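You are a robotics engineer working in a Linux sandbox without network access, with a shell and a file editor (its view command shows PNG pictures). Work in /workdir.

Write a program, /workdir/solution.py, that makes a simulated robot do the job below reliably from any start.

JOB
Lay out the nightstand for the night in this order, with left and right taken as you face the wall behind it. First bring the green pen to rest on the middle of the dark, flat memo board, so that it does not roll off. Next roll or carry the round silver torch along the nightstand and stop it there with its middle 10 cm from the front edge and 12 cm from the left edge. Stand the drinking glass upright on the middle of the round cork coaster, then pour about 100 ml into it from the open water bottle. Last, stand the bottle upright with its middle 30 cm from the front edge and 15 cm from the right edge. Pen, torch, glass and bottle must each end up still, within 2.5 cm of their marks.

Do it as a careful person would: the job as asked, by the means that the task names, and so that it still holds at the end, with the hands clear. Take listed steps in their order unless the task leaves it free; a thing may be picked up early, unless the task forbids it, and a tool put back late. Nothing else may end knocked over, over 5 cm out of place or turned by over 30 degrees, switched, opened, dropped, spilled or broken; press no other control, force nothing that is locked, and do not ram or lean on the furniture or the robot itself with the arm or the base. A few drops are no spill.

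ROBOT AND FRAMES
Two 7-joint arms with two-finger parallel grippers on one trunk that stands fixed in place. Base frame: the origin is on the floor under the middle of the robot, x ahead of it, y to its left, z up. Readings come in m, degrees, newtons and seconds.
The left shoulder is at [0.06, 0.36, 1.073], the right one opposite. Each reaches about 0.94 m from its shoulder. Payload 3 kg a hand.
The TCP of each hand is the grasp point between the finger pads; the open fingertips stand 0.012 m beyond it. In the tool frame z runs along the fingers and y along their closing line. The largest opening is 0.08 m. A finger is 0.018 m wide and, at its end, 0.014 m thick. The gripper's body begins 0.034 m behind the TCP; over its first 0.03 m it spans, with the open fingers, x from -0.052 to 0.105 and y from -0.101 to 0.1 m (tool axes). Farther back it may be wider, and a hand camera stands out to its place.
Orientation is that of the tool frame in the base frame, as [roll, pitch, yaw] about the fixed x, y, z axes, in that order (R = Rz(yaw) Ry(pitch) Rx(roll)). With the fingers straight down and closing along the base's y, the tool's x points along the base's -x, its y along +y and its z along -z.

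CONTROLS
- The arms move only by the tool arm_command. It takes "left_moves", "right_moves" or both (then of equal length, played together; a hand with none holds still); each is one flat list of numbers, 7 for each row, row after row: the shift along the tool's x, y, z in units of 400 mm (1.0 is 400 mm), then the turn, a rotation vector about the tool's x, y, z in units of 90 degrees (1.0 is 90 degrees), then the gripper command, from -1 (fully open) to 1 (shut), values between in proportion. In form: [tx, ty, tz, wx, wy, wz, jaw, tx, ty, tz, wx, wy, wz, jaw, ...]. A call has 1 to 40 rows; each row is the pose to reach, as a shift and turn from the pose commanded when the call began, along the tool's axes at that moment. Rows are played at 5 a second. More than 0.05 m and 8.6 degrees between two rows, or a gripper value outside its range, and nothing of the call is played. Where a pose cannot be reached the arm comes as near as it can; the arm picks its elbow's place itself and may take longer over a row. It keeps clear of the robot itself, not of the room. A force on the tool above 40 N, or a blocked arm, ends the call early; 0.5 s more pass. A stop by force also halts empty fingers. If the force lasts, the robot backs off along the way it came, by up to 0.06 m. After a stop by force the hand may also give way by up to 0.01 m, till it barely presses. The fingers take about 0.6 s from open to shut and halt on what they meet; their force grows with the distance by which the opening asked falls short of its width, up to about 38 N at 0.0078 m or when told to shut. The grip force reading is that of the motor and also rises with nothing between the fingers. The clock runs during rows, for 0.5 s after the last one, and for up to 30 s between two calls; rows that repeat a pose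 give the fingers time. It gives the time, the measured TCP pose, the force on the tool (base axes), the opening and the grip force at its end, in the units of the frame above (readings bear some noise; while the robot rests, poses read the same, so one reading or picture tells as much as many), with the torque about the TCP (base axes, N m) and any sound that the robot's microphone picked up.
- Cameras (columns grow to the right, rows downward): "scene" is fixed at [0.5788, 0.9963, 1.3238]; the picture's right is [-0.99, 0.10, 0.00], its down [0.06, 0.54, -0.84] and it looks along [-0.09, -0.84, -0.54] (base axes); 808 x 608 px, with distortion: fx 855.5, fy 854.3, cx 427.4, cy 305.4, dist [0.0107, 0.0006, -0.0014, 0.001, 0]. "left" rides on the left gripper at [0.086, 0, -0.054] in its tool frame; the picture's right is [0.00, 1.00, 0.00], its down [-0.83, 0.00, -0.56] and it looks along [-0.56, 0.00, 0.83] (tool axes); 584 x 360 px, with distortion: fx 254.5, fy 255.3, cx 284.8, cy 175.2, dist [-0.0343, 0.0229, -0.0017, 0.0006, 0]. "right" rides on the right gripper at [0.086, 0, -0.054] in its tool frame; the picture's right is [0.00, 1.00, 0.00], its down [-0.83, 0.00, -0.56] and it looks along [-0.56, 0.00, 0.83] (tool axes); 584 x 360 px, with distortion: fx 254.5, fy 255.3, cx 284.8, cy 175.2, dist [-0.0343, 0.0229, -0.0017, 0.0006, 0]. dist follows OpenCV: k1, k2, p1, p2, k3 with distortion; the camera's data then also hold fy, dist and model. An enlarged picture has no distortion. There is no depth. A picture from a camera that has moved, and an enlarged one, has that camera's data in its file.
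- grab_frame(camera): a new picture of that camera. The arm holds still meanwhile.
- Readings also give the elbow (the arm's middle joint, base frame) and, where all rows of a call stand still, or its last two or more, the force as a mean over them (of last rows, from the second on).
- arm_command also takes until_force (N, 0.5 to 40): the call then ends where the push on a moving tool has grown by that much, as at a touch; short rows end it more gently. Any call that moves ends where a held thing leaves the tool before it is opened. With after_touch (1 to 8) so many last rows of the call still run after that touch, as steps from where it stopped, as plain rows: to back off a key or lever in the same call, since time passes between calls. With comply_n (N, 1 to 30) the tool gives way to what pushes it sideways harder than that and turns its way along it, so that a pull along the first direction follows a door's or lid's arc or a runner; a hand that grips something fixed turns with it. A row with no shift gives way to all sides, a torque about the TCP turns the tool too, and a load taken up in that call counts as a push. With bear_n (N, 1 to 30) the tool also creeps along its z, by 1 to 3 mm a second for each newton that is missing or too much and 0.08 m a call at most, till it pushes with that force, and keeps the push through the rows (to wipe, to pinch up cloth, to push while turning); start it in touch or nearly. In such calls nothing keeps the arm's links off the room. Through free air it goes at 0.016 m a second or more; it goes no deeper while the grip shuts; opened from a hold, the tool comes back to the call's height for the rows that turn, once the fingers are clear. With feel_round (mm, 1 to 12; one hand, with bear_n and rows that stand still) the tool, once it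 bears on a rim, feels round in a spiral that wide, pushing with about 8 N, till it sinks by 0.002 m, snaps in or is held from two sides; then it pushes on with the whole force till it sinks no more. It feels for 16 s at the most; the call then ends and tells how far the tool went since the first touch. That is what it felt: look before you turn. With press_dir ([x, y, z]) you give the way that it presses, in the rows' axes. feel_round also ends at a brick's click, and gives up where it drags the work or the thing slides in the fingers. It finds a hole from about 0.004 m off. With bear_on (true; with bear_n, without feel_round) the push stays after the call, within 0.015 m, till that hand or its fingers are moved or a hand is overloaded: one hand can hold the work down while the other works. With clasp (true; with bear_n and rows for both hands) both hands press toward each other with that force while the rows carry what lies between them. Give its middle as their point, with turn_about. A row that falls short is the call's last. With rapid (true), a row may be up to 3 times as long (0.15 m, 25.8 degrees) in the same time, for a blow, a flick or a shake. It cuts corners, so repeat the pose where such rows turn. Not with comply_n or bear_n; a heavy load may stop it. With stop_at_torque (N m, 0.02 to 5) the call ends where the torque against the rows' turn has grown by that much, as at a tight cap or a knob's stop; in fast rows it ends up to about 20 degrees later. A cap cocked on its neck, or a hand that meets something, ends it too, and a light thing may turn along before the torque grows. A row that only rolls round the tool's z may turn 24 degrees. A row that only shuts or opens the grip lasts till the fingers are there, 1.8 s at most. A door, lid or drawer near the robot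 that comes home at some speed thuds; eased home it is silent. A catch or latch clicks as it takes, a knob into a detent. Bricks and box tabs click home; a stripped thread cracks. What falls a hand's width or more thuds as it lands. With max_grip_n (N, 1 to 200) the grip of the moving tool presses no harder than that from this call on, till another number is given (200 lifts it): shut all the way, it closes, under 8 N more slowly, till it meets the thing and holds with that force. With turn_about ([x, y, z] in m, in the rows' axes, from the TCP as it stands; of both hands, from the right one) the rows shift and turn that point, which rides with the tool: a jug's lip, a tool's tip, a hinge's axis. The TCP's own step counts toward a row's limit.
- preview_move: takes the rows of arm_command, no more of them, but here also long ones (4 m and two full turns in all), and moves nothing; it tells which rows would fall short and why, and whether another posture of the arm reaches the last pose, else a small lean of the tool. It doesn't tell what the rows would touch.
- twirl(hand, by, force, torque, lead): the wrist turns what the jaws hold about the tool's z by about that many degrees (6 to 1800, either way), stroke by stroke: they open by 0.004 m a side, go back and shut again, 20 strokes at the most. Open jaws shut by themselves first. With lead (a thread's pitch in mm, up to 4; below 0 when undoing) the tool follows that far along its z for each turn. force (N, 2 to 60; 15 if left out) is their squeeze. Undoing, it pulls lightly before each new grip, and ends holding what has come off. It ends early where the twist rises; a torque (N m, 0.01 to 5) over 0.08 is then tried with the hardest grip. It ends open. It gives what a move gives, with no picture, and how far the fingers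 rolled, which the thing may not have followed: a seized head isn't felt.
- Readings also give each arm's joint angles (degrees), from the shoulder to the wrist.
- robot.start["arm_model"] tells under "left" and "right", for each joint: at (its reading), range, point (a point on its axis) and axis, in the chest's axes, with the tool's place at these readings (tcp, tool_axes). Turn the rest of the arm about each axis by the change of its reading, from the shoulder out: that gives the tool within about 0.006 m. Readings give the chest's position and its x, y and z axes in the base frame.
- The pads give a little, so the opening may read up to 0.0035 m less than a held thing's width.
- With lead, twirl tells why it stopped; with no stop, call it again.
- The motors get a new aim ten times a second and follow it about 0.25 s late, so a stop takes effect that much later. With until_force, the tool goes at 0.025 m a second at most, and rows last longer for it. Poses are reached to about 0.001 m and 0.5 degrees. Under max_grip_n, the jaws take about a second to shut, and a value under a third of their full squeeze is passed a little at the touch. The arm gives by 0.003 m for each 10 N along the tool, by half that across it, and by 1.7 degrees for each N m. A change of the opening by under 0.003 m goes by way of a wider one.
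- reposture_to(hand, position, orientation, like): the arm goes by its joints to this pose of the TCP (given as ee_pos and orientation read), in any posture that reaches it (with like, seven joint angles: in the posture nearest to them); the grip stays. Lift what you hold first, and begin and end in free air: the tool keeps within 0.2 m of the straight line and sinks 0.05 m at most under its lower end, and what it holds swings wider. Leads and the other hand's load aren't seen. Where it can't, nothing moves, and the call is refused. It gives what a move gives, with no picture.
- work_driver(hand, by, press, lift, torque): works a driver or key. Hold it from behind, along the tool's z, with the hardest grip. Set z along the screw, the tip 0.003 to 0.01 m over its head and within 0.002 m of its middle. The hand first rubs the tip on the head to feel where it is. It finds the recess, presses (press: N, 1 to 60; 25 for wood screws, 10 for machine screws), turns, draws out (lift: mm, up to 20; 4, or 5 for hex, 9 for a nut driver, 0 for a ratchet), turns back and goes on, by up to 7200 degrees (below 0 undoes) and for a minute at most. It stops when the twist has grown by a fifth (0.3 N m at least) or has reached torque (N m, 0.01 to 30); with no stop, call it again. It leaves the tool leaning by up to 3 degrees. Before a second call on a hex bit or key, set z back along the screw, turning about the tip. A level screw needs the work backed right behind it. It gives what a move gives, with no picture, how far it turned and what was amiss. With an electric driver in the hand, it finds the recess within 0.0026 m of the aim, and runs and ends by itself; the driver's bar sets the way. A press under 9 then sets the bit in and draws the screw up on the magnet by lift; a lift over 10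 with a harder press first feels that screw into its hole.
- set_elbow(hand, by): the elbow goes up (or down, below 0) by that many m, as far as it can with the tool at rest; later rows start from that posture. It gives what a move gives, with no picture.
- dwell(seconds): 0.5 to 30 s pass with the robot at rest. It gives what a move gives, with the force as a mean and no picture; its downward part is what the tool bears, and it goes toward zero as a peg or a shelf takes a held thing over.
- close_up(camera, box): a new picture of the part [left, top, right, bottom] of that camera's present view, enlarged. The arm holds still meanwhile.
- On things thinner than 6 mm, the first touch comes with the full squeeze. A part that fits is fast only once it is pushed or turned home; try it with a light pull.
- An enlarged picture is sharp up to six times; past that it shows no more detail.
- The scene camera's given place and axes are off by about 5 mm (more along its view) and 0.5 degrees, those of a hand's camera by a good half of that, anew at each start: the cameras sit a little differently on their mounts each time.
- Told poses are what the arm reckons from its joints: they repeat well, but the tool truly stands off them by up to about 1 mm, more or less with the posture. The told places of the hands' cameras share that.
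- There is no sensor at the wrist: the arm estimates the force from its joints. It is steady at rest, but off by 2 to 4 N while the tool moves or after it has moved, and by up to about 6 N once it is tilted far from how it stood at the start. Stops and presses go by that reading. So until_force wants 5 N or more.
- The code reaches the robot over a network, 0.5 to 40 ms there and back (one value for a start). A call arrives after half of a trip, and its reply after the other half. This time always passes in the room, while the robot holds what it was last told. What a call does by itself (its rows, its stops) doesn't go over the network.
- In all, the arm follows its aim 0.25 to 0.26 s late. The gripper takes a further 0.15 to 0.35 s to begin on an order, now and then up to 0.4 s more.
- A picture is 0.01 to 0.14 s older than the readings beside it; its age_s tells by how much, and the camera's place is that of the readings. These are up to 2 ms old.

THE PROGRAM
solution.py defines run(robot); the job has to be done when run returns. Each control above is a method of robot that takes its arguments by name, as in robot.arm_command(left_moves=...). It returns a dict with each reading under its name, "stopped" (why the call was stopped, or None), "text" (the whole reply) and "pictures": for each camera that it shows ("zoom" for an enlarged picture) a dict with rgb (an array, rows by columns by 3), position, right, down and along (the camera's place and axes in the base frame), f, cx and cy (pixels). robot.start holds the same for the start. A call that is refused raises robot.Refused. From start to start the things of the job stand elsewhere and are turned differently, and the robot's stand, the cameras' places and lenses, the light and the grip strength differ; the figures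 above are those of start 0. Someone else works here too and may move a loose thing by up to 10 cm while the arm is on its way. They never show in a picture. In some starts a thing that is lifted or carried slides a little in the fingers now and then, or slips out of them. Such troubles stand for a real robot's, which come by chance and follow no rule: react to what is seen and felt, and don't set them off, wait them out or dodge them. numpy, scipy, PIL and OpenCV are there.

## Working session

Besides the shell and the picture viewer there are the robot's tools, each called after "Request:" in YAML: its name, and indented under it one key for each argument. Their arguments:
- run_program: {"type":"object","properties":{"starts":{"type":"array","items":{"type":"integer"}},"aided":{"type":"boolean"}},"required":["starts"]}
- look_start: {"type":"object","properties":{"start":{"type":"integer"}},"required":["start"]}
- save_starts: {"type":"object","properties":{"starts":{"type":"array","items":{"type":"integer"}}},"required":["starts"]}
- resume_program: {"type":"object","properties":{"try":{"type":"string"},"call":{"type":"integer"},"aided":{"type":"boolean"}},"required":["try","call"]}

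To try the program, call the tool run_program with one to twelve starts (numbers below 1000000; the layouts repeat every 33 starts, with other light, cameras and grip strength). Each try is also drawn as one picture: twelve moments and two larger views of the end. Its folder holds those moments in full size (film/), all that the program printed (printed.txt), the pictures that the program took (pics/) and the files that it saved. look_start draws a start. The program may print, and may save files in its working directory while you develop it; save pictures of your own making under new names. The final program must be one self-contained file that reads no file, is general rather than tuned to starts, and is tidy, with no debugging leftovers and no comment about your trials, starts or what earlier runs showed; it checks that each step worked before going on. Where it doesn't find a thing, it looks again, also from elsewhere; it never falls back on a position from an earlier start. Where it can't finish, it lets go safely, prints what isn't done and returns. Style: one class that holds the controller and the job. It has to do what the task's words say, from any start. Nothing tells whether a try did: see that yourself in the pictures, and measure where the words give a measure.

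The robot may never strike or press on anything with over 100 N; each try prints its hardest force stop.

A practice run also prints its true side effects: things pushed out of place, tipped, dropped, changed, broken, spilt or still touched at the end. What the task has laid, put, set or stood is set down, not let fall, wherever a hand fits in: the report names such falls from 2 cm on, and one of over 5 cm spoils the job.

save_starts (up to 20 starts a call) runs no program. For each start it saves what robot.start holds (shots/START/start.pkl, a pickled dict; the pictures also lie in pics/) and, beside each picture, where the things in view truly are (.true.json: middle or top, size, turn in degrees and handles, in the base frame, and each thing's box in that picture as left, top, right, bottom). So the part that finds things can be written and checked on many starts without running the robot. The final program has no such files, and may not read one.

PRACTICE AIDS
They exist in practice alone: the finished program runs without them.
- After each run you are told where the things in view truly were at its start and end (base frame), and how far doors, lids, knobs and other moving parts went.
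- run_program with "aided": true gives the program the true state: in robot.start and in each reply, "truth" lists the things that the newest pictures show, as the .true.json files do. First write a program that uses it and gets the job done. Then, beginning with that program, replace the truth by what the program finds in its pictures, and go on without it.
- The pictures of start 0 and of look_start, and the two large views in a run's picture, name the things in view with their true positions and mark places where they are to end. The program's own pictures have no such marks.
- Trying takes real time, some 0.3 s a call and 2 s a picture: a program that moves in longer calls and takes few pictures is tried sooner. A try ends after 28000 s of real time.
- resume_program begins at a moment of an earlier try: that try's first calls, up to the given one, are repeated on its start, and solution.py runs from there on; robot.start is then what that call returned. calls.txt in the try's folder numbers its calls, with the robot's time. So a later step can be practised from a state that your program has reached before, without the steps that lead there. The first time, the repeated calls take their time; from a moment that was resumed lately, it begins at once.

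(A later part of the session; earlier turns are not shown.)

```bash
cd /workdir/dev; cat parts/10_geom.py parts/20_plan.py
```

```text
    # ---------------------------------------------------------------- poses and kinematics

    @staticmethod
    def rotation(pose):
        pose = np.asarray(pose, float)
        flat = np.radians(pose.reshape(-1, 7))
        zero = np.zeros(len(flat))
        turn = (Rotation.from_rotvec(np.c_[zero, zero, flat[:, 3]]) * Rotation.from_rotvec(np.c_[flat[:, 5:], zero])
                * Rotation.from_rotvec(np.c_[zero, -flat[:, 4], zero]))
        return (turn.as_matrix() * [-1, 1, -1]).reshape(*pose.shape[:-1], 3, 3)

    @staticmethod
    def shifted(pose, by):
        pose = np.array(pose, float)
        pose[..., :3] += by
        return pose

    @staticmethod
    def spun(vectors, degrees):
        """Vectors turned about the upright axis."""
        vectors, cos, sin = np.asarray(vectors, float), np.cos(np.radians(degrees)), np.sin(np.radians(degrees))
        x, y, z = np.moveaxis(vectors, -1, 0)
        return np.stack(np.broadcast_arrays(cos * x - sin * y, sin * x + cos * y, z), -1)

    @staticmethod
    def sampled(waypoints, step, turn):
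        """Paths (..., waypoint, 7) filled in so that no step is longer than given."""
        waypoints = np.asarray(waypoints, float)
        rows = [waypoints[..., :1, :]]
        for k in range(waypoints.shape[-2] - 1):
            start = waypoints[..., k:k + 1, :]
            change = waypoints[..., k + 1:k + 2, :] - start
            count = int(np.ceil(max(np.linalg.norm(change[..., :3], axis=-1).max() / step,
                                    np.linalg.norm(change[..., 3:], axis=-1).max() / turn, 1)))
            rows.append(start + change * np.arange(1, count + 1)[:, None] / count)
        return np.concatenate(rows, -2)

    def measured(self, hand):
        turn = Rotation.from_euler('xyz', self.state[hand + '_orientation'], degrees=True)
        return np.array(self.state[hand + '_ee_pos']), turn.as_matrix()

    def joints(self, hand):
        return np.radians(self.state[hand + '_joint angles'])

    def read_pose(self, hand):
        place, turn = self.measured(hand)
        heading, lean, pitch = Rotation.from_matrix(turn * [-1, 1, -1]).as_euler('ZXY', degrees=True)
        return np.r_[place, heading, -pitch, lean, 0]

    def read_chain(self, hand):
        model, chest = self.robot.start['arm_model'][hand], np.array(self.robot.start['chest position'])
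        axes = np.array(model['axis']) / np.linalg.norm(model['axis'], axis=1)[:, None]
        return dict(at=np.radians(model['at']), range=np.radians(model['range']), points=model['point'] + chest,
                    axes=axes, cross=np.array([np.cross(np.eye(3), axis) for axis in axes]), tcp=model['tcp'] + chest,
                    tool=Rotation.from_matrix(np.transpose(model['tool_axes'])).as_matrix())

    def forward(self, hand, angles):
        """Tool place and axes, and each joint's point and axis, for a batch of postures."""
        chain = self.chains[hand]
        turn, shift = np.tile(np.eye(3), (len(angles), 1, 1)), np.zeros((len(angles), 3))
        points, axes = np.empty((2, len(angles), 7, 3))
        for j, cross in enumerate(chain['cross']):
            points[:, j], axes[:, j] = turn @ chain['points'][j] + shift, turn @ chain['axes'][j]
            angle = (angles[:, j] - chain['at'][j])[:, None, None]
            turn = turn @ (np.eye(3) + np.sin(angle) * cross + (1 - np.cos(angle)) * (cross @ cross))
            shift = points[:, j] - turn @ chain['points'][j]
        return turn @ chain['tcp'] + shift, turn @ chain['tool'], points, axes

    def trace(self, hand, paths):
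        """Follows paths from the present posture. Gives each one's ease (degrees left to the nearest joint limit,
        stretched elbow or wrist flip; below zero it cannot be followed) and the arm's spheres along it."""
        low, high = self.chains[hand]['range'].T.copy()
        low[3] = np.radians(40)
        angles = np.tile(self.joints(hand), (len(paths), 1))
        turns, ease, spheres = self.rotation(paths), np.full(len(paths), 30.0), []
        for k in range(paths.shape[1]):
            before = angles
            for _ in range(3):
                place, turn, points, axes = self.forward(hand, angles)
                jacobian = np.concatenate([np.cross(axes, place[:, None] - points), axes], 2)
                error = np.c_[paths[:, k, :3] - place,
                              Rotation.from_matrix(turns[:, k] @ turn.transpose(0, 2, 1)).as_rotvec()]
                normal = jacobian.transpose(0, 2, 1) @ jacobian + 1e-4 * np.eye(6)
                angles = angles + (jacobian @ np.linalg.solve(normal, error[..., None]))[..., 0]
            if k:
                spare = np.degrees(np.minimum(angles - low, high - angles).min(1))
                ease = np.minimum.reduce([ease, spare, 45 - np.degrees(np.abs(angles - before).max(1))])
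                ease[np.linalg.norm(error[:, :3], axis=1) > 0.003] = -30
            spheres.append(self.arm_spheres(points, axes))
        return ease, np.stack(spheres, 1)

    # ---------------------------------------------------------------- shapes and clearance

    @staticmethod
    def arm_spheres(points, axes):
        """Wrist, forearm and elbow as spheres (x, y, z, radius)."""
        along, aside, radius = np.array([[0, 0, 0.2, 0.4, 0.6, 0.8, 1], [0, 0.08, 0.07, 0.045, 0, 0, 0],
                                         [0.06, 0.055, 0.055, 0.06, 0.075, 0.08, 0.08]])[..., None]
        centres = points[:, 5:6] + along * (points[:, 3:4] - points[:, 5:6]) + aside * axes[:, 5:6]
        return np.concatenate([centres, np.broadcast_to(radius, (len(points), 7, 1))], 2)

    @staticmethod
    def finger_spheres(opening):
        return np.array([(x, side * (opening / 2 + out * thick), z, 0) for x, side, out, (z, thick) in product(
            (-0.009, 0.009), (-1, 1), (0, 1), ((0.012, 0.014), (-0.009, 0.0145), (-0.022, 0.021), (-0.034, 0.0265)))])

    @staticmethod
    def hand_spheres():
        """The hand without its fingers, in the tool frame: palm, the box on its back, camera, mount and wrist."""
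        outline = ((0.007, -0.035), (0.02, -0.035), (0.023, -0.047), (0.026, -0.06), (0.03, -0.08), (0.032, -0.1))
        palm = [(side * x, y, z, 0) for side, (x, z), y in product((-1, 1), outline, np.linspace(-0.1, 0.1, 15))]
        box = product((-0.052, -0.035), (-0.016, 0, 0.016), (-0.044, -0.066, -0.088), (0,))
        camera = [(0.086 - 0.56 * a - 0.83 * b, y, -0.054 + 0.83 * a - 0.56 * b, 0)
                  for a, b, y in product(*[(-0.0135, 0.0135)] * 3)]
        rest = [(0.086, 0, -0.054, 0.0135), (0.068, 0, -0.07, 0.009), (0.05, 0, -0.085, 0.009),
                (0, 0, -0.13, 0.046), (0, 0, -0.175, 0.05), (0, 0, -0.225, 0.052),
                (0, 0.06, -0.125, 0.03), (0, -0.06, -0.125, 0.03)]
        return np.array(palm + list(box) + camera + rest)

    @staticmethod
    def axis_frame(name, thing):
        """Origin of a round thing's profile and its axes, the last of them along its length."""
        cos, sin = np.cos(np.radians(thing[3])), np.sin(np.radians(thing[3]))
        if name in LYING:
            return thing[:3] + [0, 0, LYING[name]], np.array([[-sin, cos, 0], [0, 0, 1], [cos, sin, 0]])
        return thing[:3], np.eye(3)

    def surface(self, name, thing, around=12):
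        """Points on the skin of a round thing."""
        places, radii = PROFILES[name]
        along = np.linspace(places[0], places[-1], 10)[:, None]
        angle, radius = np.arange(around) * 2 * np.pi / around, np.interp(along, places, radii)
        local = np.stack(np.broadcast_arrays(radius * np.cos(angle), radius * np.sin(angle), along), -1)
        origin, axes = self.axis_frame(name, thing)
        return origin + local.reshape(-1, 3) @ axes

    def distance(self, name, thing, points):
        """About how far points lie outside a round thing."""
        (places, radii), (origin, axes) = PROFILES[name], self.axis_frame(name, thing)
        x, y, along = np.moveaxis((points - origin) @ axes.T, -1, 0)
        return np.maximum.reduce([np.hypot(x, y) - np.interp(along, places, radii),
                                  along - places[-1], places[0] - along])

    def overhang(self, name, points):
        """How far points lie beside the board or the coaster, seen from above."""
        local = self.spun(points - self.things[name][:3], -self.things[name][3])[..., :2]
        if name == 'board':
            return (np.abs(local) - np.divide(BOARD, 2)).max(-1)
        return np.linalg.norm(local, axis=-1) - PROFILES[name][1][0]

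    @staticmethod
    def top(name):
        return TOP + THICKNESS[name]

    @staticmethod
    def block_distance(block, points):
        low, high, faces = block
        gaps = [np.maximum(low[k] - points[..., k], points[..., k] - high[k]) for k in range(3)]
        gaps += [(points - point) @ (normal / np.linalg.norm(normal)) for normal, point in faces]
        return np.maximum.reduce(gaps)

    def obstacles(self, skip):
        """Distance functions of everything in the room but the things named."""
        def flat(gap):
            return np.where(gap < 0.0004, gap, gap + ROOMY)    # flat tops may be skimmed

        found = [lambda p, block=block: self.block_distance(block, p - self.origin) for block in FURNITURE]
        found += [lambda p: self.block_distance(STAND, p), lambda p: flat(p[..., 2] - TOP)]
        for name in set(self.things) - set(skip):
            if name in RESTS_ON.values():
                found.append(lambda p, name=name: flat(np.maximum(self.overhang(name, p) - 0.003, p[..., 2] - self.top(name))))
            else:
                found.append(lambda p, name=name: self.distance(name, self.things[name], p))
        return found

    def clearance(self, poses, spheres, obstacles):
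        """The least gap, up to ROOMY, between spheres that ride on the tool and the obstacles, for each pose."""
        flat = np.reshape(poses, (-1, 7))
        turns, least = self.rotation(flat), np.full(len(flat), ROOMY)
        cell = np.unique(np.floor(spheres[:, :3] / 0.07 + 0.5), axis=0, return_inverse=True)[1].ravel()
        for group in (spheres[cell == k] for k in range(cell.max() + 1)):
            middle = group[:, :3].mean(0)
            reach = 1.2 * (np.linalg.norm(group[:, :3] - middle, axis=1) + group[:, 3]).max()
            centres = flat[:, :3] + turns @ middle
            for gap in obstacles:
                near = np.flatnonzero(gap(centres) - reach < ROOMY)
                if len(near):
                    points = flat[near, None, :3] + group[:, :3] @ turns[near].transpose(0, 2, 1)
                    least[near] = np.minimum(least[near], (gap(points) - group[:, 3]).min(1))
        return least.reshape(np.shape(poses)[:-1])

    def tool_spheres(self, opening):
        return np.vstack([self.hand_spheres(), self.finger_spheres(opening)])

    def eased_obstacles(self, name):
        """The obstacles to a thing itself: what it already stands close to counts as farther off."""
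        skin = self.surface(name, self.things[name]) + (0, 0, 0.004)
        return [lambda p, gap=gap, ease=max(0.013 - gap(skin).min(), 0): gap(p) + ease for gap in self.obstacles({name})]

    def arm_clearance(self, hand, paths, spheres, obstacles):
        """The least gap of the arm to the obstacles, and of arm and hand to the other arm, for each path."""
        least = np.min([(gap(spheres[..., :3]) - spheres[..., 3]).min((1, 2)) for gap in obstacles], 0)
        place, turn, points, axes = self.forward(OTHER[hand], self.joints(OTHER[hand])[None])
        bulk = np.array([(0, -0.055, -0.06, 0.075), (0, 0.055, -0.06, 0.075), (0.06, 0, -0.06, 0.05),
                         (0, 0, -0.19, 0.07)])
        theirs = np.r_[self.arm_spheres(points, axes)[0], np.c_[place + bulk[:, :3] @ turn[0].T, bulk[:, 3]]]
        centres = paths[..., None, :3] + bulk[:, :3] @ np.swapaxes(self.rotation(paths), -1, -2)
        ours = np.concatenate([centres, spheres[..., :3]], 2)
        radii = np.r_[bulk[:, 3], spheres[0, 0, :, 3]]
        for sphere in theirs:
            gaps = np.linalg.norm(ours - sphere[:3], axis=-1) - radii - sphere[3]
            least = np.minimum(least, gaps.min((1, 2)) - 0.015)
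        return np.minimum(least, ROOMY)

    # ---------------------------------------------------------------- planning

    @staticmethod
    def tightness(gap, least=GRAZE):
        return np.where(gap < least, np.inf, 12 * (1 - np.minimum(gap, ROOMY) / ROOMY) ** 3 + LAST_RESORT * (gap < SAFE))

    def best_of(self, hand, options, costs, bodies, checked=slice(None), least=GRAZE):
        """Of ways given by waypoints, the cheapest that the arm can follow and whose checked part leaves room for
        the bodies (each its spheres and their obstacles). Gives its cost and its index, or None for that."""
        def room(poses):
            return np.min([self.clearance(poses, *body).min(1) for body in bodies], 0)

        best, order = (np.inf, None), np.flatnonzero(np.isfinite(costs))
        if not len(order):
            return best
        bounds = np.full(len(costs), np.inf)
        bounds[order] = costs[order] + self.tightness(room(options[order][:, checked]), least)
        order = np.argsort(bounds)[:min(np.isfinite(bounds).sum(), 1200)]
        for batch in (order[k:k + 60] for k in range(0, len(order), 60)):
            if bounds[batch[0]] >= best[0] - 0.1:
                break
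            gap = room(self.sampled(options[batch][:, checked], 0.012, 6))
            fine = costs[batch] + self.tightness(gap, least) < best[0]
            if not fine.any():
                continue
            batch, paths = batch[fine], self.sampled(options[batch[fine]], 0.06, 12)
            ease, arm = self.trace(hand, paths)
            gap = np.minimum(gap[fine], self.arm_clearance(hand, paths, arm, bodies[0][1]))
            scores = costs[batch] + self.tightness(gap, least) + self.strain(ease)
            if scores.min() < best[0]:
                best = scores.min(), batch[scores.argmin()]
        return best

    @staticmethod
    def strain(ease):
        return np.where(ease < 3, np.inf, 3 * (np.maximum(15 - ease, 0) / 12) ** 2)

    def ways(self, start, ends):
        """A few ways of the empty hand from a pose to each of some poses, straight or through free air, and their lengths."""
        start, ends = np.broadcast_arrays(start, ends)
        options = [np.stack([start, start, ends, ends], 1)]
        for height, keep in ((0.82, 1), (0.86, 0), (0.86, 0.6)):
            vias = np.stack([start, ends], 1)
            vias[..., 0] = np.minimum(vias[..., 0], self.origin[0] + (0.25 if keep == 1 else 0.15))
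            vias[..., 2] = np.maximum(vias[..., 2], height)
            vias[..., 4:] *= keep
            options.append(np.concatenate([start[:, None], vias, ends[:, None]], 1))
        options = np.stack(options, 1)
        steps = np.diff(options, axis=2)
        lengths = np.maximum(np.linalg.norm(steps[..., :3], axis=-1), np.linalg.norm(steps[..., 3:], axis=-1) / 200)
        return options, lengths.sum(2)

    def way_in(self, grasps):
        """For grasp poses: the pose to look from, the pose just above, and the grasp."""
        above = self.shifted(grasps, (0, 0, 0.025))
        return np.stack([self.shifted(above, -0.06 * self.rotation(grasps)[..., 2]), above, grasps], -2)

    def grasps(self, hand, name, grip):
        """The poses in which a hand could hold a thing, and how awkward each is."""
        thing, (low, high), (kind, opening), rows = self.things[name], HEADINGS[hand], grip, []
        lengthwise = [thing[3] + flip for flip in range(-360, 361, 180) if low <= thing[3] + flip <= high]
        around, level = np.arange(low, high + 1, 10), np.arange(138, 241, 6) * (1 if hand == 'right' else -1)
        if kind in ('pen', 'fence'):
            askew = (0,) if kind == 'pen' else (-15, 15, -30, 30) if opening < 0.04 else (-45, 45)
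            for heading, along, pitch, lean, skew in product(lengthwise, np.arange(-3, 3) * 0.015, (0, -12, 12, -24, -35),
                                                             (0, -4, 4), askew):
                tilt, bank = np.radians([abs(pitch), abs(lean)])
                height = 0.0008 + 0.012 * np.cos(tilt) + 0.009 * np.sin(tilt) + (opening / 2 + 0.014) * np.sin(bank)
                rows.append([*self.spun([along, 0, height], thing[3]), heading + skew, pitch, lean, 0,
                             (along / 0.03) ** 2 + (pitch / 25) ** 2 + (lean / 3.5) ** 2 + (skew / 45) ** 2])
        elif kind == 'torch':
            for heading, along, raised, pitch, lean in product(lengthwise, (0.021, 0.034), (0, 0.005),
                                                               (0, -12, 12, -24, -35), (0, -6, 6, -12, 12)):
                rows.append([*self.spun([along, 0, 0.017 + raised + abs(lean) / 6000], thing[3]), heading, pitch, lean, 0,
                             (along - 0.021) * 60 + raised * 600 + (pitch / 30) ** 2 + (lean / 15) ** 2])
        elif kind == 'rim':
            for heading, side, pitch in product(around, (-1, 1), (0, -15, 15, -28, 28, -38, 38)):
                rows.append([*self.spun([0, side * 0.0377, 0.083], heading), heading, pitch, -2.5 * side, 0,
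                             (pitch / 28) ** 2])
        elif kind == 'neck':
            for heading, pitch in [*product(around, (0, -15, 15, -30, 30, -45, 42)), *product(level, (-58, -70, -78))]:
                rows.append([*self.spun([0.002 * (pitch < -50), 0, 0.16], heading), heading, pitch, 0, 0, (pitch / 40) ** 2])
        else:
            for heading, dip in product(level, (20, 26, 32)):
                rows.append([*self.spun([0.003, 0, 0.099], heading), heading, dip - 90, 0, 0, (dip / 30) ** 2])
        rows = np.array(rows)
        return self.shifted(rows[:, :7], thing[:3]), rows[:, 7]

    def mark(self, name):
        """Where a thing is to end: the middle of its foot."""
        if name in MARKS:
            return self.origin + [*MARKS[name], TOP]
        return np.r_[self.things[RESTS_ON[name]][:2], self.top(RESTS_ON[name])]

    def targets(self, name, purpose):
        """Places to set a thing down as [x, y, z, turn], and how unwelcome each is."""
        thing = self.things[name]
        if purpose == 'back':
            return np.r_[thing[:3], 0][None], np.zeros(1)
        if purpose == 'mark':
            turns = np.arange(-120, 121, 15.0)
            costs = (turns / 120) ** 2
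            if name in LYING:
                lengthwise = 90 + (self.things['board'][3] if name == 'pen' else 0)
                turns = np.clip(turns[2:-2] + (lengthwise - thing[3] + 90) % 180 - 90, -135, 135)
                costs = (turns / 120) ** 2 + 3 * np.sin(np.radians(thing[3] + turns - lengthwise)) ** 2
            return np.c_[np.tile(self.mark(name), (len(turns), 1)), turns], costs
        behind = name == 'bottle' and self.miss('glass') < 0.03
        handy = self.origin + ((0.24, -0.15, TOP) if behind else (0.075, -0.045, TOP))
        if purpose == 'drag':
            spots = thing[:3] + self.spun(np.outer((-0.085, -0.06, -0.035, 0.035, 0.06, 0.085), (0, 1, 0)), thing[3])
            turns, costs = (0,), np.abs(spots - handy)[:, 0] * 40
            costs[spots[:, 0] < self.origin[0] + 0.06] = np.inf
        else:
            spots = self.origin + list(product(np.arange(0.06, 0.33, 0.03), np.arange(-0.18, 0.19, 0.03), (TOP,)))
            turns, costs = (0, -45, 45, -90, 90), np.linalg.norm(spots - handy, axis=1) * 20
            costs[np.linalg.norm(spots - self.mark(name), axis=1) < 0.05] = np.inf
            costs[np.linalg.norm(spots - thing[:3], axis=1) < 0.05] = np.inf
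        skins = spots[:, None] + self.surface(name, thing) - thing[:3] + (0, 0, 0.004)
        costs = costs + self.tightness(np.min([gap(skins).min(1) for gap in self.eased_obstacles(name)], 0), 0.008)
        costs = costs + self.hindrance(name, skins)
        chosen = [k for k in np.argsort(costs)[:8] if np.isfinite(costs[k])]
        return (np.array([[*spots[k], turn] for k in chosen for turn in turns]).reshape(-1, 4),
                np.array([costs[k] + (turn / 120) ** 2 for k in chosen for turn in turns]))

    def hindrance(self, name, skins):
        """How much a thing, put aside so, would stand in the way of those that go to their marks before it."""
        costs = np.zeros(len(skins))
        for other in set(STEPS[:STEPS.index(name)]) & set(GRIPS) & set(self.open_steps()):
            lane = np.linspace(self.things[other][:2], self.mark(other)[:2], 12)
            gaps = np.linalg.norm(skins[..., None, :2] - lane, axis=-1).min((1, 2))
            costs += 150 * np.maximum(0.08 - gaps, 0)
        return costs

    def placings(self, name, grasps, grip, purpose):
        """For each grasp and target: the hand's pose at the target, and its cost with the room that is left there."""
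        thing, (targets, costs) = self.things[name], self.targets(name, purpose)
        poses = np.repeat(grasps[:, None], len(targets), 1)
        poses[..., :3] = targets[:, :3] + self.spun(grasps[:, None, :3] - thing[:3], targets[:, 3])
        poses[..., 3] += targets[:, 3]
        gap = self.clearance(self.way_in(poses), self.tool_spheres(grip[1]), self.obstacles({name})).min(-1)
        skins = np.array([self.surface(name, target + [0, 0, 0.004, thing[3]]) for target in targets])
        room = np.min([distance(skins).min(1) for distance in self.eased_obstacles(name)], 0)
        return poses, costs + self.tightness(gap) + self.tightness(room, SAFE) / 2

    def plan_grasp(self, hand, name, grip, purpose):
        """The best way for a hand to take a thing so that it can also set it down: cost, way there, way in."""
        grasps, costs = self.grasps(hand, name, grip)
        tool, entries = self.tool_spheres(grip[1]), self.sampled(self.way_in(grasps), 0.03, 10)
        costs = costs + self.tightness(self.clearance(entries, tool, self.obstacles({name})).min(1))
        chosen = [k for k in np.argsort(costs)[:160] if np.isfinite(costs[k])]
        if not chosen or not len(self.targets(name, purpose)[0]):
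            return np.inf, None, None
        grasps, costs, entries = grasps[chosen], costs[chosen], self.way_in(grasps[chosen])
        places, place_costs = self.placings(name, grasps, grip, purpose)
        ways, lengths = self.ways(self.pose[hand], entries[:, 0])
        ranked = np.argsort(place_costs, 1)[:, :4]
        g, w, p = np.indices((len(grasps), ways.shape[1], ranked.shape[1])).reshape(3, -1)
        p = ranked[g, p]
        options = np.concatenate([ways[g, w], entries[g, 2:], self.way_in(places[g, p])[:, ::-2]], 1)
        costs = costs[g] + place_costs[g, p] + lengths[g, w] + (lengths[g, 0] > 0.04)
        cost, k = self.best_of(hand, options, costs, [(self.tool_spheres(WIDE), self.obstacles(()))], slice(4))
        return (cost, None, None) if k is None else (cost, ways[g[k], w[k]], entries[g[k]])

    def plan_fetch(self, name, hands, aim):
        """The best plan for a thing, if any: straight to its mark if that goes well, else to a handier place first."""
        choices, best = [], None
        for (kind, opening, extra), hand in product(GRIPS[name], hands):
            pours = (aim, kind, hand) == ('pour', 'body', 'right')
            if aim == 'mark' or pours:
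                choices.append((extra, hand, (kind, opening), 'drag' if kind == 'fence' else 'mark', pours))
            if kind != 'fence':
                choices.append((extra + 6 + 4 * self.detours[name] * (not pours), hand, (kind, opening), 'aside', pours))
        for extra, hand, grip, purpose, pours in sorted(choices):
            if not best or extra < best.cost - 2:
                cost, way, entry = self.plan_grasp(hand, name, grip, purpose)
                if cost + extra < (best.cost if best else np.inf):
                    best = Plan(cost + extra, name, hand, grip, purpose, pours, way, entry)
        if best: print(f'  plan {name}: {best[2:5]} cost {best[0]:.1f} pose', np.round(best.entry[2] - np.r_[self.things[name][:3], 0, 0, 0, 0], 3).tolist())  # DEV
        return best

    def loaded_bodies(self, hand):
        """The hand and the thing that it holds, each as spheres in the tool frame with what they must keep off."""
        name, grasp = self.held
        skin = (self.surface(name, self.things[name]) - grasp[:3]) @ self.rotation(grasp)
        return [(self.tool_spheres(self.state[hand + '_gripper_width']), self.obstacles({name})),
                (np.c_[skin, np.zeros(len(skin))], self.eased_obstacles(name))]

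    def plan_carry(self, hand, ends, costs, tails):
        """A low and roomy way of the held thing to above one of the end poses, from which its tail can follow."""
        name, grasp = self.held
        start, level = self.pose[hand], grasp[2] - self.things[name][2] + self.top('board')
        grid = np.array(list(product(np.arange(0.04, 0.37, 0.04), np.arange(-0.2, 0.21, 0.04), (0,))))
        brink = np.r_[0, 0, 0, 40 * np.maximum(0.08 - grid[:, 0], 0)]
        grid += self.origin + start[:3] * (1, 1, 0) - self.foot(hand)[:3] * (1, 1, 0)
        options, prices, picks = [], [], []
        for k, rise in product(np.argsort(costs)[:4], np.add(LEAST_RISE[name], (0, 0.017, 0.034, 0.065, 0.1))):
            first, last = start.copy(), ends[k].copy()
            first[2] = last[2] = level + rise
            places = np.r_[[first[:3], (first + last)[:3] / 2, last[:3]], grid + (0, 0, level + rise)]
            out, back = (np.linalg.norm(places - end[:3], axis=1) for end in (first, last))
            for n in np.flatnonzero(out + back < out[2] + 0.2):
                for share in (0, 1) if n in (0, 2) else (out[n] / (out[n] + back[n] + 1e-6),):
                    options.append([start, first, np.r_[places[n], (first + share * (last - first))[3:]], last, *tails[k]])
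                    prices.append(costs[k] + 400 * rise + 6 * (out[n] + back[n]) + brink[n] + 0.2 * (n != 1))
                    picks.append(k)
        options = np.array(options)
        cost, best = self.best_of(hand, options, np.array(prices), self.loaded_bodies(hand), slice(1, 4))
        if best is not None: print(f'  carry {name}: cost {cost:.1f} rise {options[best, 1, 2] - level:.3f} turn {options[best, 3, 3] - grasp[3]:.0f}')  # DEV
        return None if best is None else (options[best, :4], picks[best])

    def foot(self, hand):
        """Where the held thing is now, while the hand has only been turned about the upright."""
        name, grasp = self.held
        turn = self.pose[hand][3] - grasp[3]
        return np.r_[self.pose[hand][:3] + self.spun(self.things[name][:3] - grasp[:3], turn), self.things[name][3] + turn]
```

```bash
cd /workdir/dev; cat parts/30_ctrl.py parts/42_see.py
```

```text
    # ---------------------------------------------------------------- moving

    def send(self, hand, places, turns, **options):
        """One call of the arm through these tool poses, reckoned from where the tool stands."""
        place, turn = self.measured(hand)
        rows = np.c_[(places - place) @ turn / 0.4, Rotation.from_matrix(turn.T @ turns).as_rotvec() / (np.pi / 2)]
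        lead = int(max(np.linalg.norm(rows[0, :3]) / 0.11, np.linalg.norm(rows[0, 3:]) / 0.088))
        rows = np.r_[np.linspace(0, rows[0], lead + 2)[1:-1], rows][:40]
        rows = np.insert(rows, 6, 1 - 2 * self.opening[hand] / WIDE, 1)
        self.state = self.robot.arm_command(**{hand + '_moves': rows.ravel().tolist()}, **options)
        return self.state['stopped']

    def move(self, hand, waypoints, step=0.038, turn=7, exact=True, **options):
        """Moves through the waypoints; tells whether the last was reached with no stop."""
        waypoints = [self.pose[hand], *np.reshape(waypoints, (-1, 7))]
        waypoints = waypoints[:1] + [b for a, b in zip(waypoints, waypoints[1:]) if np.abs(b - a).max() > 1e-5]
        path = self.sampled(waypoints, step, turn)
        for first in range(1, len(path), 38):
            rows = path[first:first + 38]
            stopped = self.send(hand, rows[:, :3], self.rotation(rows), **options)
            place, axes = self.measured(hand)
            misses = np.linalg.norm(path[:, :3] - place, axis=1) + 0.1 * np.linalg.norm(self.rotation(path) - axes, axis=(1, 2))
            if stopped or misses[first + len(rows) - 1] > 0.012:
                print('  stop', hand, str(stopped)[:110].replace('the force on the tool changed by as much as was asked', 'TOUCH').split(';')[0], np.round(place - rows[-1, :3], 4), self.state[hand + '_contact_force'])  # DEV
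                self.pose[hand] = np.r_[place, path[misses.argmin(), 3:]]
                return False
        self.pose[hand] = path[-1]
        if exact and not options and np.linalg.norm(self.measured(hand)[0] - path[-1, :3]) > 0.0015:
            self.send(hand, path[-1:, :3], self.rotation(path[-1:]))
        return True

    def set_jaws(self, hand, opening, **options):
        self.opening[hand] = opening
        place, turn = self.measured(hand)
        self.send(hand, np.tile(place, (3, 1)), np.tile(turn, (3, 1, 1)), **options)

    def holds(self, hand, kind):
        _, low, high = HOLDS[kind]
        return low <= self.state[hand + '_gripper_width'] <= high

    def camera(self, hand):
        """Where a hand's camera is now, as its picture would tell it."""
        start, (place, turn) = self.robot.start, self.measured(hand)
        first = start['pictures'][hand]
        change = turn @ Rotation.from_euler('xyz', start[hand + '_orientation'], degrees=True).as_matrix().T
        moved = {key: change @ first[key] for key in ('right', 'down', 'along')}
        return dict(first, **moved, position=place + change @ np.subtract(first['position'], start[hand + '_ee_pos']))

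    def watch(self, hand, station=0):
        return self.shifted(STATIONS[station][hand], self.origin)

    def travel(self, hand, end, least=SAFE):
        """Moves an empty hand to a pose by a free way, if there is one."""
        options, lengths = self.ways(self.pose[hand], end[None])
        bodies = [(self.tool_spheres(self.opening[hand]), self.obstacles(()))]
        best = self.best_of(hand, options[0], lengths[0], bodies, least=least)[1]
        return best is not None and self.move(hand, options[0, best])

    def withdraw(self, hand):
        """Brings an empty hand back to where it waits, open, with its arm in the posture that it had there first."""
        self.opening[hand] = WIDE
        if not (self.travel(hand, self.watch(hand), least=-0.02)
                or self.move(hand, self.ways(self.pose[hand], self.watch(hand)[None])[0][0, 2])):
            return
        print('  home', hand, np.round(np.degrees(self.joints(hand))).tolist())  # DEV
        if np.abs(np.degrees(self.joints(hand)) - self.postures[hand]).max() > 15:
            with suppress(self.robot.Refused):
                self.state = self.robot.reposture_to(hand=hand, position=self.state[hand + '_ee_pos'],
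                                                     orientation=self.state[hand + '_orientation'], like=self.postures[hand])
                print('  reposture', hand, np.round(np.degrees(self.joints(hand))).tolist(), np.round(self.measured(hand)[0] - self.pose[hand][:3], 4), self.state['stopped'])  # DEV


    # ---------------------------------------------------------------- pictures and edges

    def read_picture(self, hand, picture):
        """A picture's camera and its cues: maps that drop by one or more across a clear edge of their kind of thing."""
        rgb = picture['rgb'].astype(np.float32)
        if hand not in self.white:
            self.white[hand] = np.median(rgb[rgb.min(2) >= np.percentile(rgb.min(2), 75)], 0)    # the bedding
        red, green, blue = np.moveaxis(cv2.GaussianBlur(rgb, (0, 0), 0.7) / self.white[hand] + 0.03, -1, 0)
        cues = {'light': green / 0.3, 'dark': -np.log(green) / 0.6,
                'grey': np.minimum(blue / red, 0.95) / 0.3,
                'slate': np.minimum(blue / red, 1.15) * np.clip((0.95 - green) / 0.35, 0, 1) / 0.5,
                'green': np.clip(green / np.maximum(red, blue) - 1, 0, 1) / 0.25,
                'cork': np.clip(green - blue, 0, 0.35) * np.clip((red / green - 1.18) / 0.1, 0, 1) / 0.12,
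                'wood': np.minimum(red / green, 2) / 0.5,
                'water': blue / green}
        return dict(self.read_camera(picture), hand=hand, cues=cues)

    def view(self, hand, points=None, margin=0.0):
        """A new picture of a hand's camera, enlarged to the given points and a margin round them."""
        camera = self.camera(hand)
        low, high = np.zeros(2), np.array(camera['rgb'].shape[1::-1])
        if points is not None:
            pixels = self.project(self.read_camera(camera), points)[0]
            pad = margin * np.ptp(pixels, axis=0).max()
            low, high = np.clip(pixels.min(0) - pad, 0, high - 40), np.clip(pixels.max(0) + pad, 40, high)
        picture = self.robot.close_up(camera=hand, box=np.r_[low, high].astype(int).tolist())['pictures']['zoom']
        return self.mounted(self.read_picture(hand, picture), self.mounts[hand])

    @staticmethod
    def read_camera(picture):
        return dict(place=np.array(picture['position']), f=picture['f'], centre=np.array([picture['cx'], picture['cy']]),
                    axes=np.array([picture['right'], picture['down'], picture['along']]))

    @staticmethod
    def mounted(view, mount):
        """A view whose camera is shifted and turned along its own axes."""
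        return dict(view, place=view['place'] + mount[:3] @ view['axes'],
                    axes=Rotation.from_rotvec(mount[3:]).as_matrix() @ view['axes'])

    @staticmethod
    def project(view, points):
        """Pixels of points, and how many pixels a metre spans there."""
        local = (points - view['place']) @ view['axes'].T
        scale = view['f'] / np.maximum(local[..., 2:], 0.01)
        return local[..., :2] * scale + view['centre'], scale

    @staticmethod
    def sample(view, cue, pixels):
        return map_coordinates(view['cues'][cue], [pixels[..., 1], pixels[..., 0]], order=1, cval=np.nan)

    @staticmethod
    def lines(ends, count):
        ends = np.asarray(ends, float)
        return ends[..., :1, :] + np.diff(ends, axis=-2) * (np.arange(count)[:, None] + 0.5) / count

    def outlines(self, name, things, eye, count):
        """What the eye sees of a batch of things: for each part its cue and its curves (thing, curve, point, 3)."""
        yaws, feet = things[:, 3, None, None], things[:, None, None, :3] + [0, 0, LYING.get(name, 0)]
        eye = self.spun(eye - feet, -yaws)
        if name == 'board':
            corners = np.array([(1, -1, 0), (1, 1, 0), (-1, 1, 0), (-1, -1, 0), (1, -1, 0)]) * np.r_[BOARD, 0] / 2
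            sides = self.lines(np.stack([corners[:-1], corners[1:]], 1), count)
            hidden = ((eye - sides) * sides.mean(1, keepdims=True)).sum(-1, keepdims=True) < 0
            return [('slate', feet + self.spun(sides + hidden * [0, 0, THICKNESS[name]], yaws))]
        roll = int(name in LYING)
        x, y, height = np.moveaxis(np.roll(eye[:, 0], -roll, -1), -1, 0)
        bearing, steps, parts = np.arctan2(y, x), (np.arange(count) + 0.5) / count, []
        for cue, (places, radii), ends in PARTS[name]:
            along = places[0] + steps * (places[-1] - places[0])
            radius = np.interp(along, places, radii)
            half = np.arccos(np.clip((radius + np.gradient(radius, along) * (height - along)) / np.hypot(x, y), -1, 1))
            curves = [(along, radius, bearing + half), (along, radius, bearing - half)]
            for end, outward in np.array([(0, -1), (-1, 1)])[np.flatnonzero(ends)]:
                facing = outward * (height - places[end]) > 0
                span = np.where(facing, np.pi - half[:, [end]], half[:, [end]])
                curves.append((places[end], radii[end], bearing + np.pi * facing + span * (2 * steps - 1)))
            local = np.stack([np.stack(np.broadcast_arrays(r * np.cos(angle), r * np.sin(angle), s), -1)
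                              for s, r, angle in curves], 1)
            local[..., 1] -= SAG.get(name, 0) * (local[..., 2] - places[0])
            parts.append((cue, feet + self.spun(np.roll(local, roll, -1), yaws)))
        return parts

    def edges(self, view, curves):
        """For the points of a part's curves: pixels, outward normals, weights and pixels a metre."""
        pixels, scale = self.project(view, curves)
        normals = np.gradient(pixels, axis=-2)[..., ::-1] * (1, -1)
        lengths = np.linalg.norm(normals, axis=-1, keepdims=True) + 1e-9
        outward = (normals * (pixels - pixels.mean((-3, -2), keepdims=True))).sum((-2, -1), keepdims=True)
        return pixels, normals * np.sign(outward) / lengths, np.minimum(lengths[..., 0] * curves.shape[-2] / 12, 1), scale

    def agreement(self, sights, reach, outside=1):
        """The share of the outlines (each a view, a cue and curves) that shows as an edge within reach, less the
        share that shows the wrong way round. What lies outside the pictures counts with the given weight."""
        total = weight = 0
        for view, cue, curves in sights:
            pixels, normals, weights, scale = self.edges(view, curves)
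            step = normals * np.maximum(reach * scale, 1.5)
            drop = self.sample(view, cue, pixels - step) - self.sample(view, cue, pixels + step)
            total = total + (np.nan_to_num(drop).clip(-1, 1) * weights).sum((-2, -1))
            weight = weight + (np.where(np.isnan(drop), outside, 1) * weights).sum((-2, -1))
        return total / weight

    def fit(self, sights, guess, spread, reaches):
        """Refines numbers, known to within a spread, so that the outlines they give lie on the pictures' edges."""
        def misfit(change):
            gaps = [((self.project(view, curves)[0] - pixels) * normals).sum(-1).ravel()
                    for (view, _, curves), (pixels, normals) in zip(sights(guess + change * spread), targets)]
            return np.r_[np.concatenate(gaps), change]

        change = np.zeros(len(guess))
        for reach in reaches:
            targets = []
            for view, cue, curves in sights(guess + change * spread):
                pixels, normals, weights, scale = self.edges(view, curves)
                offsets = np.maximum(reach * scale, 2) * np.linspace(-1, 1, 21)
                inner, outer = (self.sample(view, cue, pixels[..., None, :] + normals[..., None, :] * (offsets + side)[..., None])
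                                for side in (-1, 1))
                drop = np.nan_to_num(inner - outer).clip(0) * np.hanning(27)[3:-3] ** 0.5
                peak = drop ** 6 + 1e-12
                found = (peak * offsets).sum(-1, keepdims=True) / peak.sum(-1, keepdims=True)
                trust = weights * np.clip(2 * drop.max(-1) - 0.3, 0, 1)
                targets.append((pixels + normals * found, normals * trust[..., None] * 0.7))
            change = least_squares(misfit, change, loss='soft_l1', f_scale=0.7, max_nfev=12, xtol=1e-3).x
        return guess + change * spread

    # ---------------------------------------------------------------- finding things

    def room_sights(self, views, origin, count):
        return [(view, cue, self.lines(edges, count) + origin[..., None, None, :]) for view in views
                for cue, edges in (('wood', TOP_EDGES), ('light', PLATE_EDGES))]

    def pad_sights(self, view, tool):
        place, turn = tool
        return [(view, 'slate', place + self.lines(np.multiply(PAD_EDGES, (1, side, 1)), 8) @ turn.T) for side in (-1, 1)]

    def calibrate(self, views, tools):
        """Finds the nightstand and how each camera truly sits on its hand; tells how well the pictures agree."""
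        def sights(numbers):
            seen = [self.mounted(view, mount) for view, mount in zip(views, numbers[2:].reshape(-1, 6))]
            return (self.room_sights(seen, np.r_[numbers[:2], 0], 20)
                    + [sight for view, tool in zip(seen, tools) for sight in self.pad_sights(view, tool)])

        shifts = np.array(list(product(np.arange(-0.011, 0.012, 0.001), repeat=3)))
        guess = []
        for view, tool in zip(views, tools):
            moved = [(view, cue, curves - (shifts @ view['axes'])[:, None, None]) for _, cue, curves in self.pad_sights(view, tool)]
            guess += [*shifts[np.argmax(self.agreement(moved, 0.001) - 300 * (shifts ** 2).sum(1))], 0, 0, 0]
        seen = [self.mounted(view, mount) for view, mount in zip(views, np.reshape(guess, (-1, 6)))]
        origins = self.origin + list(product(np.arange(-0.12, 0.121, 0.004), np.arange(-0.14, 0.141, 0.004), (0,)))
        origin = origins[self.agreement(self.room_sights(seen, origins, 10), 0.006).argmax()]
        spread = np.r_[0.02, 0.02, np.tile(np.repeat([0.004, 0.006], 3), len(views))]
        numbers = self.fit(sights, np.r_[origin[:2], guess], spread, (0.008, 0.004, 0.002, 0.002))
        self.origin = np.r_[numbers[:2], 0]
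        self.mounts.update(zip([view['hand'] for view in views], numbers[2:].reshape(-1, 6)))
        return self.agreement(sights(numbers), 0.002)

    def resting(self, name, places):
        """Things at these places (x, y, yaw), each with its foot on what lies there."""
        things = np.insert(np.reshape(places, (-1, 3)).astype(float), 2, TOP, 1)
        for support in set(THICKNESS) & set(self.things) - {name} if name not in THICKNESS else ():
            things[self.overhang(support, things[:, :3]) < 0, 2] = self.top(support)
        return things

    def sights(self, name, things, views, count):
        return [(view, *part) for view in views for part in self.outlines(name, things, view['place'], count)]

    def refine(self, name, thing, views, spread=0.01):
        """A thing's pose fitted to the pictures, and how well they agree with it."""
        def sights(place):
            return self.sights(name, np.insert(place, 2, thing[2])[None], views, 12)

        place = self.fit(sights, thing[[0, 1, 3]], np.array([spread, spread, 5]), (0.005, 0.003, 0.002))
        return np.insert(place, 2, thing[2]), self.agreement(sights(place), 0.002, 0.25)[0]

    def search(self, name, views, spots, yaws):
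        """The few poses of a thing, near these spots and yaws, that the pictures agree with best, and how well."""
        if name not in LYING and name != 'board':
            yaws = [0]
        else:
            cue, marks = ('slate', [(0.03, 0, 0), (-0.03, 0, 0)]) if name == 'board' else (PARTS[name][0][0], [(0, 0, LYING[name])])
            middles = self.resting(name, np.c_[spots, np.zeros(len(spots))])[:, None, :3] + marks
            shown = sum(np.nan_to_num(self.sample(view, cue, self.project(view, middles)[0])).sum(1) for view in views)
            spots = spots[np.argsort(-shown)[:1500]]
        things = self.resting(name, [(*spot, yaw) for spot in spots for yaw in yaws])
        scores = np.concatenate([self.agreement(self.sights(name, things[k:k + 4000], views, 5), 0.004)
                                 for k in range(0, len(things), 4000)])
        found = []
        for _ in range(3):
            thing = things[scores.argmax()]
            found.append(self.refine(name, thing, views))
            scores[(np.linalg.norm(things - thing, axis=1) < 40) & (np.linalg.norm((things - thing)[:, :2], axis=1) < 0.015)] = -1
        return found

    @staticmethod
    def same_place(name, thing, other, within=0.01):
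        period = 180 if name == 'board' else 360
        turn = abs((thing[3] - other[3] + period / 2) % period - period / 2) if name in ('board', *LYING) else 0
        return np.linalg.norm((thing - other)[:2]) < within and turn < 15

    def likeliest(self, name, views, spots, yaws, before):
        """A thing's best pose, how well the pictures agree with it, and whether it is the one seen before."""
        found = [(thing, agreement, before is not None and self.same_place(name, thing, before))
                 for thing, agreement in self.search(name, views, spots, yaws)]
        return max(found, key=lambda each: each[1] + 0.08 * each[2])

    def find_nightstand(self):
        """Takes the hands to their stations over the nightstand; tells whether it was found."""
        for _ in range(4):
            before, self.mounts = self.origin, {hand: np.zeros(6) for hand in HANDS}
            for hand in HANDS:
                self.move(hand, self.watch(hand))
                self.postures[hand] = list(self.state[hand + '_joint angles'])
            agreement = self.calibrate([self.view(hand) for hand in HANDS], [self.measured(hand) for hand in HANDS])
            print('  calib', np.round(self.origin, 4), np.round(agreement, 2))  # DEV
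            if np.linalg.norm(self.origin - before) < 0.015 and agreement > 0.4:
                return True
        return False

    def survey(self):
        """Finds each thing with both hands' cameras, and looks from elsewhere for those that stay in doubt."""
        corners = self.origin + np.array([(-0.02, -0.3, TOP), (-0.02, 0.3, TOP), (0.41, -0.28, TOP), (0.3, 0.25, TOP),
                                          (0.4, -0.15, 0.73), (0.4, 0.07, 0.73)])
        spots = self.origin[:2] + list(product(np.arange(0, DEPTH, 0.004), np.arange(-WIDTH / 2, WIDTH / 2, 0.004)))
        self.unseen, guesses = list(THINGS), dict(self.things)
        for station in range(len(STATIONS)):
            for hand in HANDS if station else ():
                self.travel(hand, self.watch(hand, station))
            views = [self.view(hand, corners) for hand in HANDS]
            for name in list(self.unseen):
                yaws = np.arange(0, 180 if name == 'board' else 360, 7.5)
                guesses[name], agreement, again = self.likeliest(name, views, spots, yaws, guesses.get(name))
                self.note(name, guesses[name], agreement, again)  # DEV
                if agreement > (SURE_AGAIN if again else SURE):
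                    self.things[name] = guesses[name]
                    self.unseen.remove(name)
            if not self.unseen:
                break
        for hand in HANDS if station else ():
            self.withdraw(hand)

    def look_closely(self, hand, name):
        """Checks a thing from near by and follows it if it has shifted; tells whether it is known where it is."""
        known, grid = self.things[name], np.array(list(product(np.arange(-0.04, 0.041, 0.004), repeat=2)))
        thing, agreement, again = self.likeliest(name, [self.view(hand)], known[:2] + grid, known[3] + np.arange(-30, 31, 7.5), known)
        self.note(name, thing, agreement, again, 'near')  # DEV
        if agreement > (SURE_AGAIN if again else SURE):
            known = np.r_[known[:3], thing[3]]
            self.things[name] = (thing + known) / 2 if again else thing
            return True
        return self.found_again(name)

    def still_there(self, hand, name):
        """A quick look on the way in: whether a thing has stayed where it was."""
        thing, agreement = self.refine(name, self.things[name], [self.view(hand)], 0.003)
        self.note(name, thing, agreement, self.same_place(name, thing, self.things[name]), 'still')  # DEV
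        return agreement > STILL_THERE[name] and self.same_place(name, thing, self.things[name], 0.02) or self.found_again(name)

    def found_again(self, name):
        """Notes that a thing did not show at its place; tells whether a survey has since borne that place out."""
        doubted, self.doubted[name] = self.doubted.get(name), self.things[name]
        return doubted is not None and self.same_place(name, self.things[name], doubted, 0.006)
```

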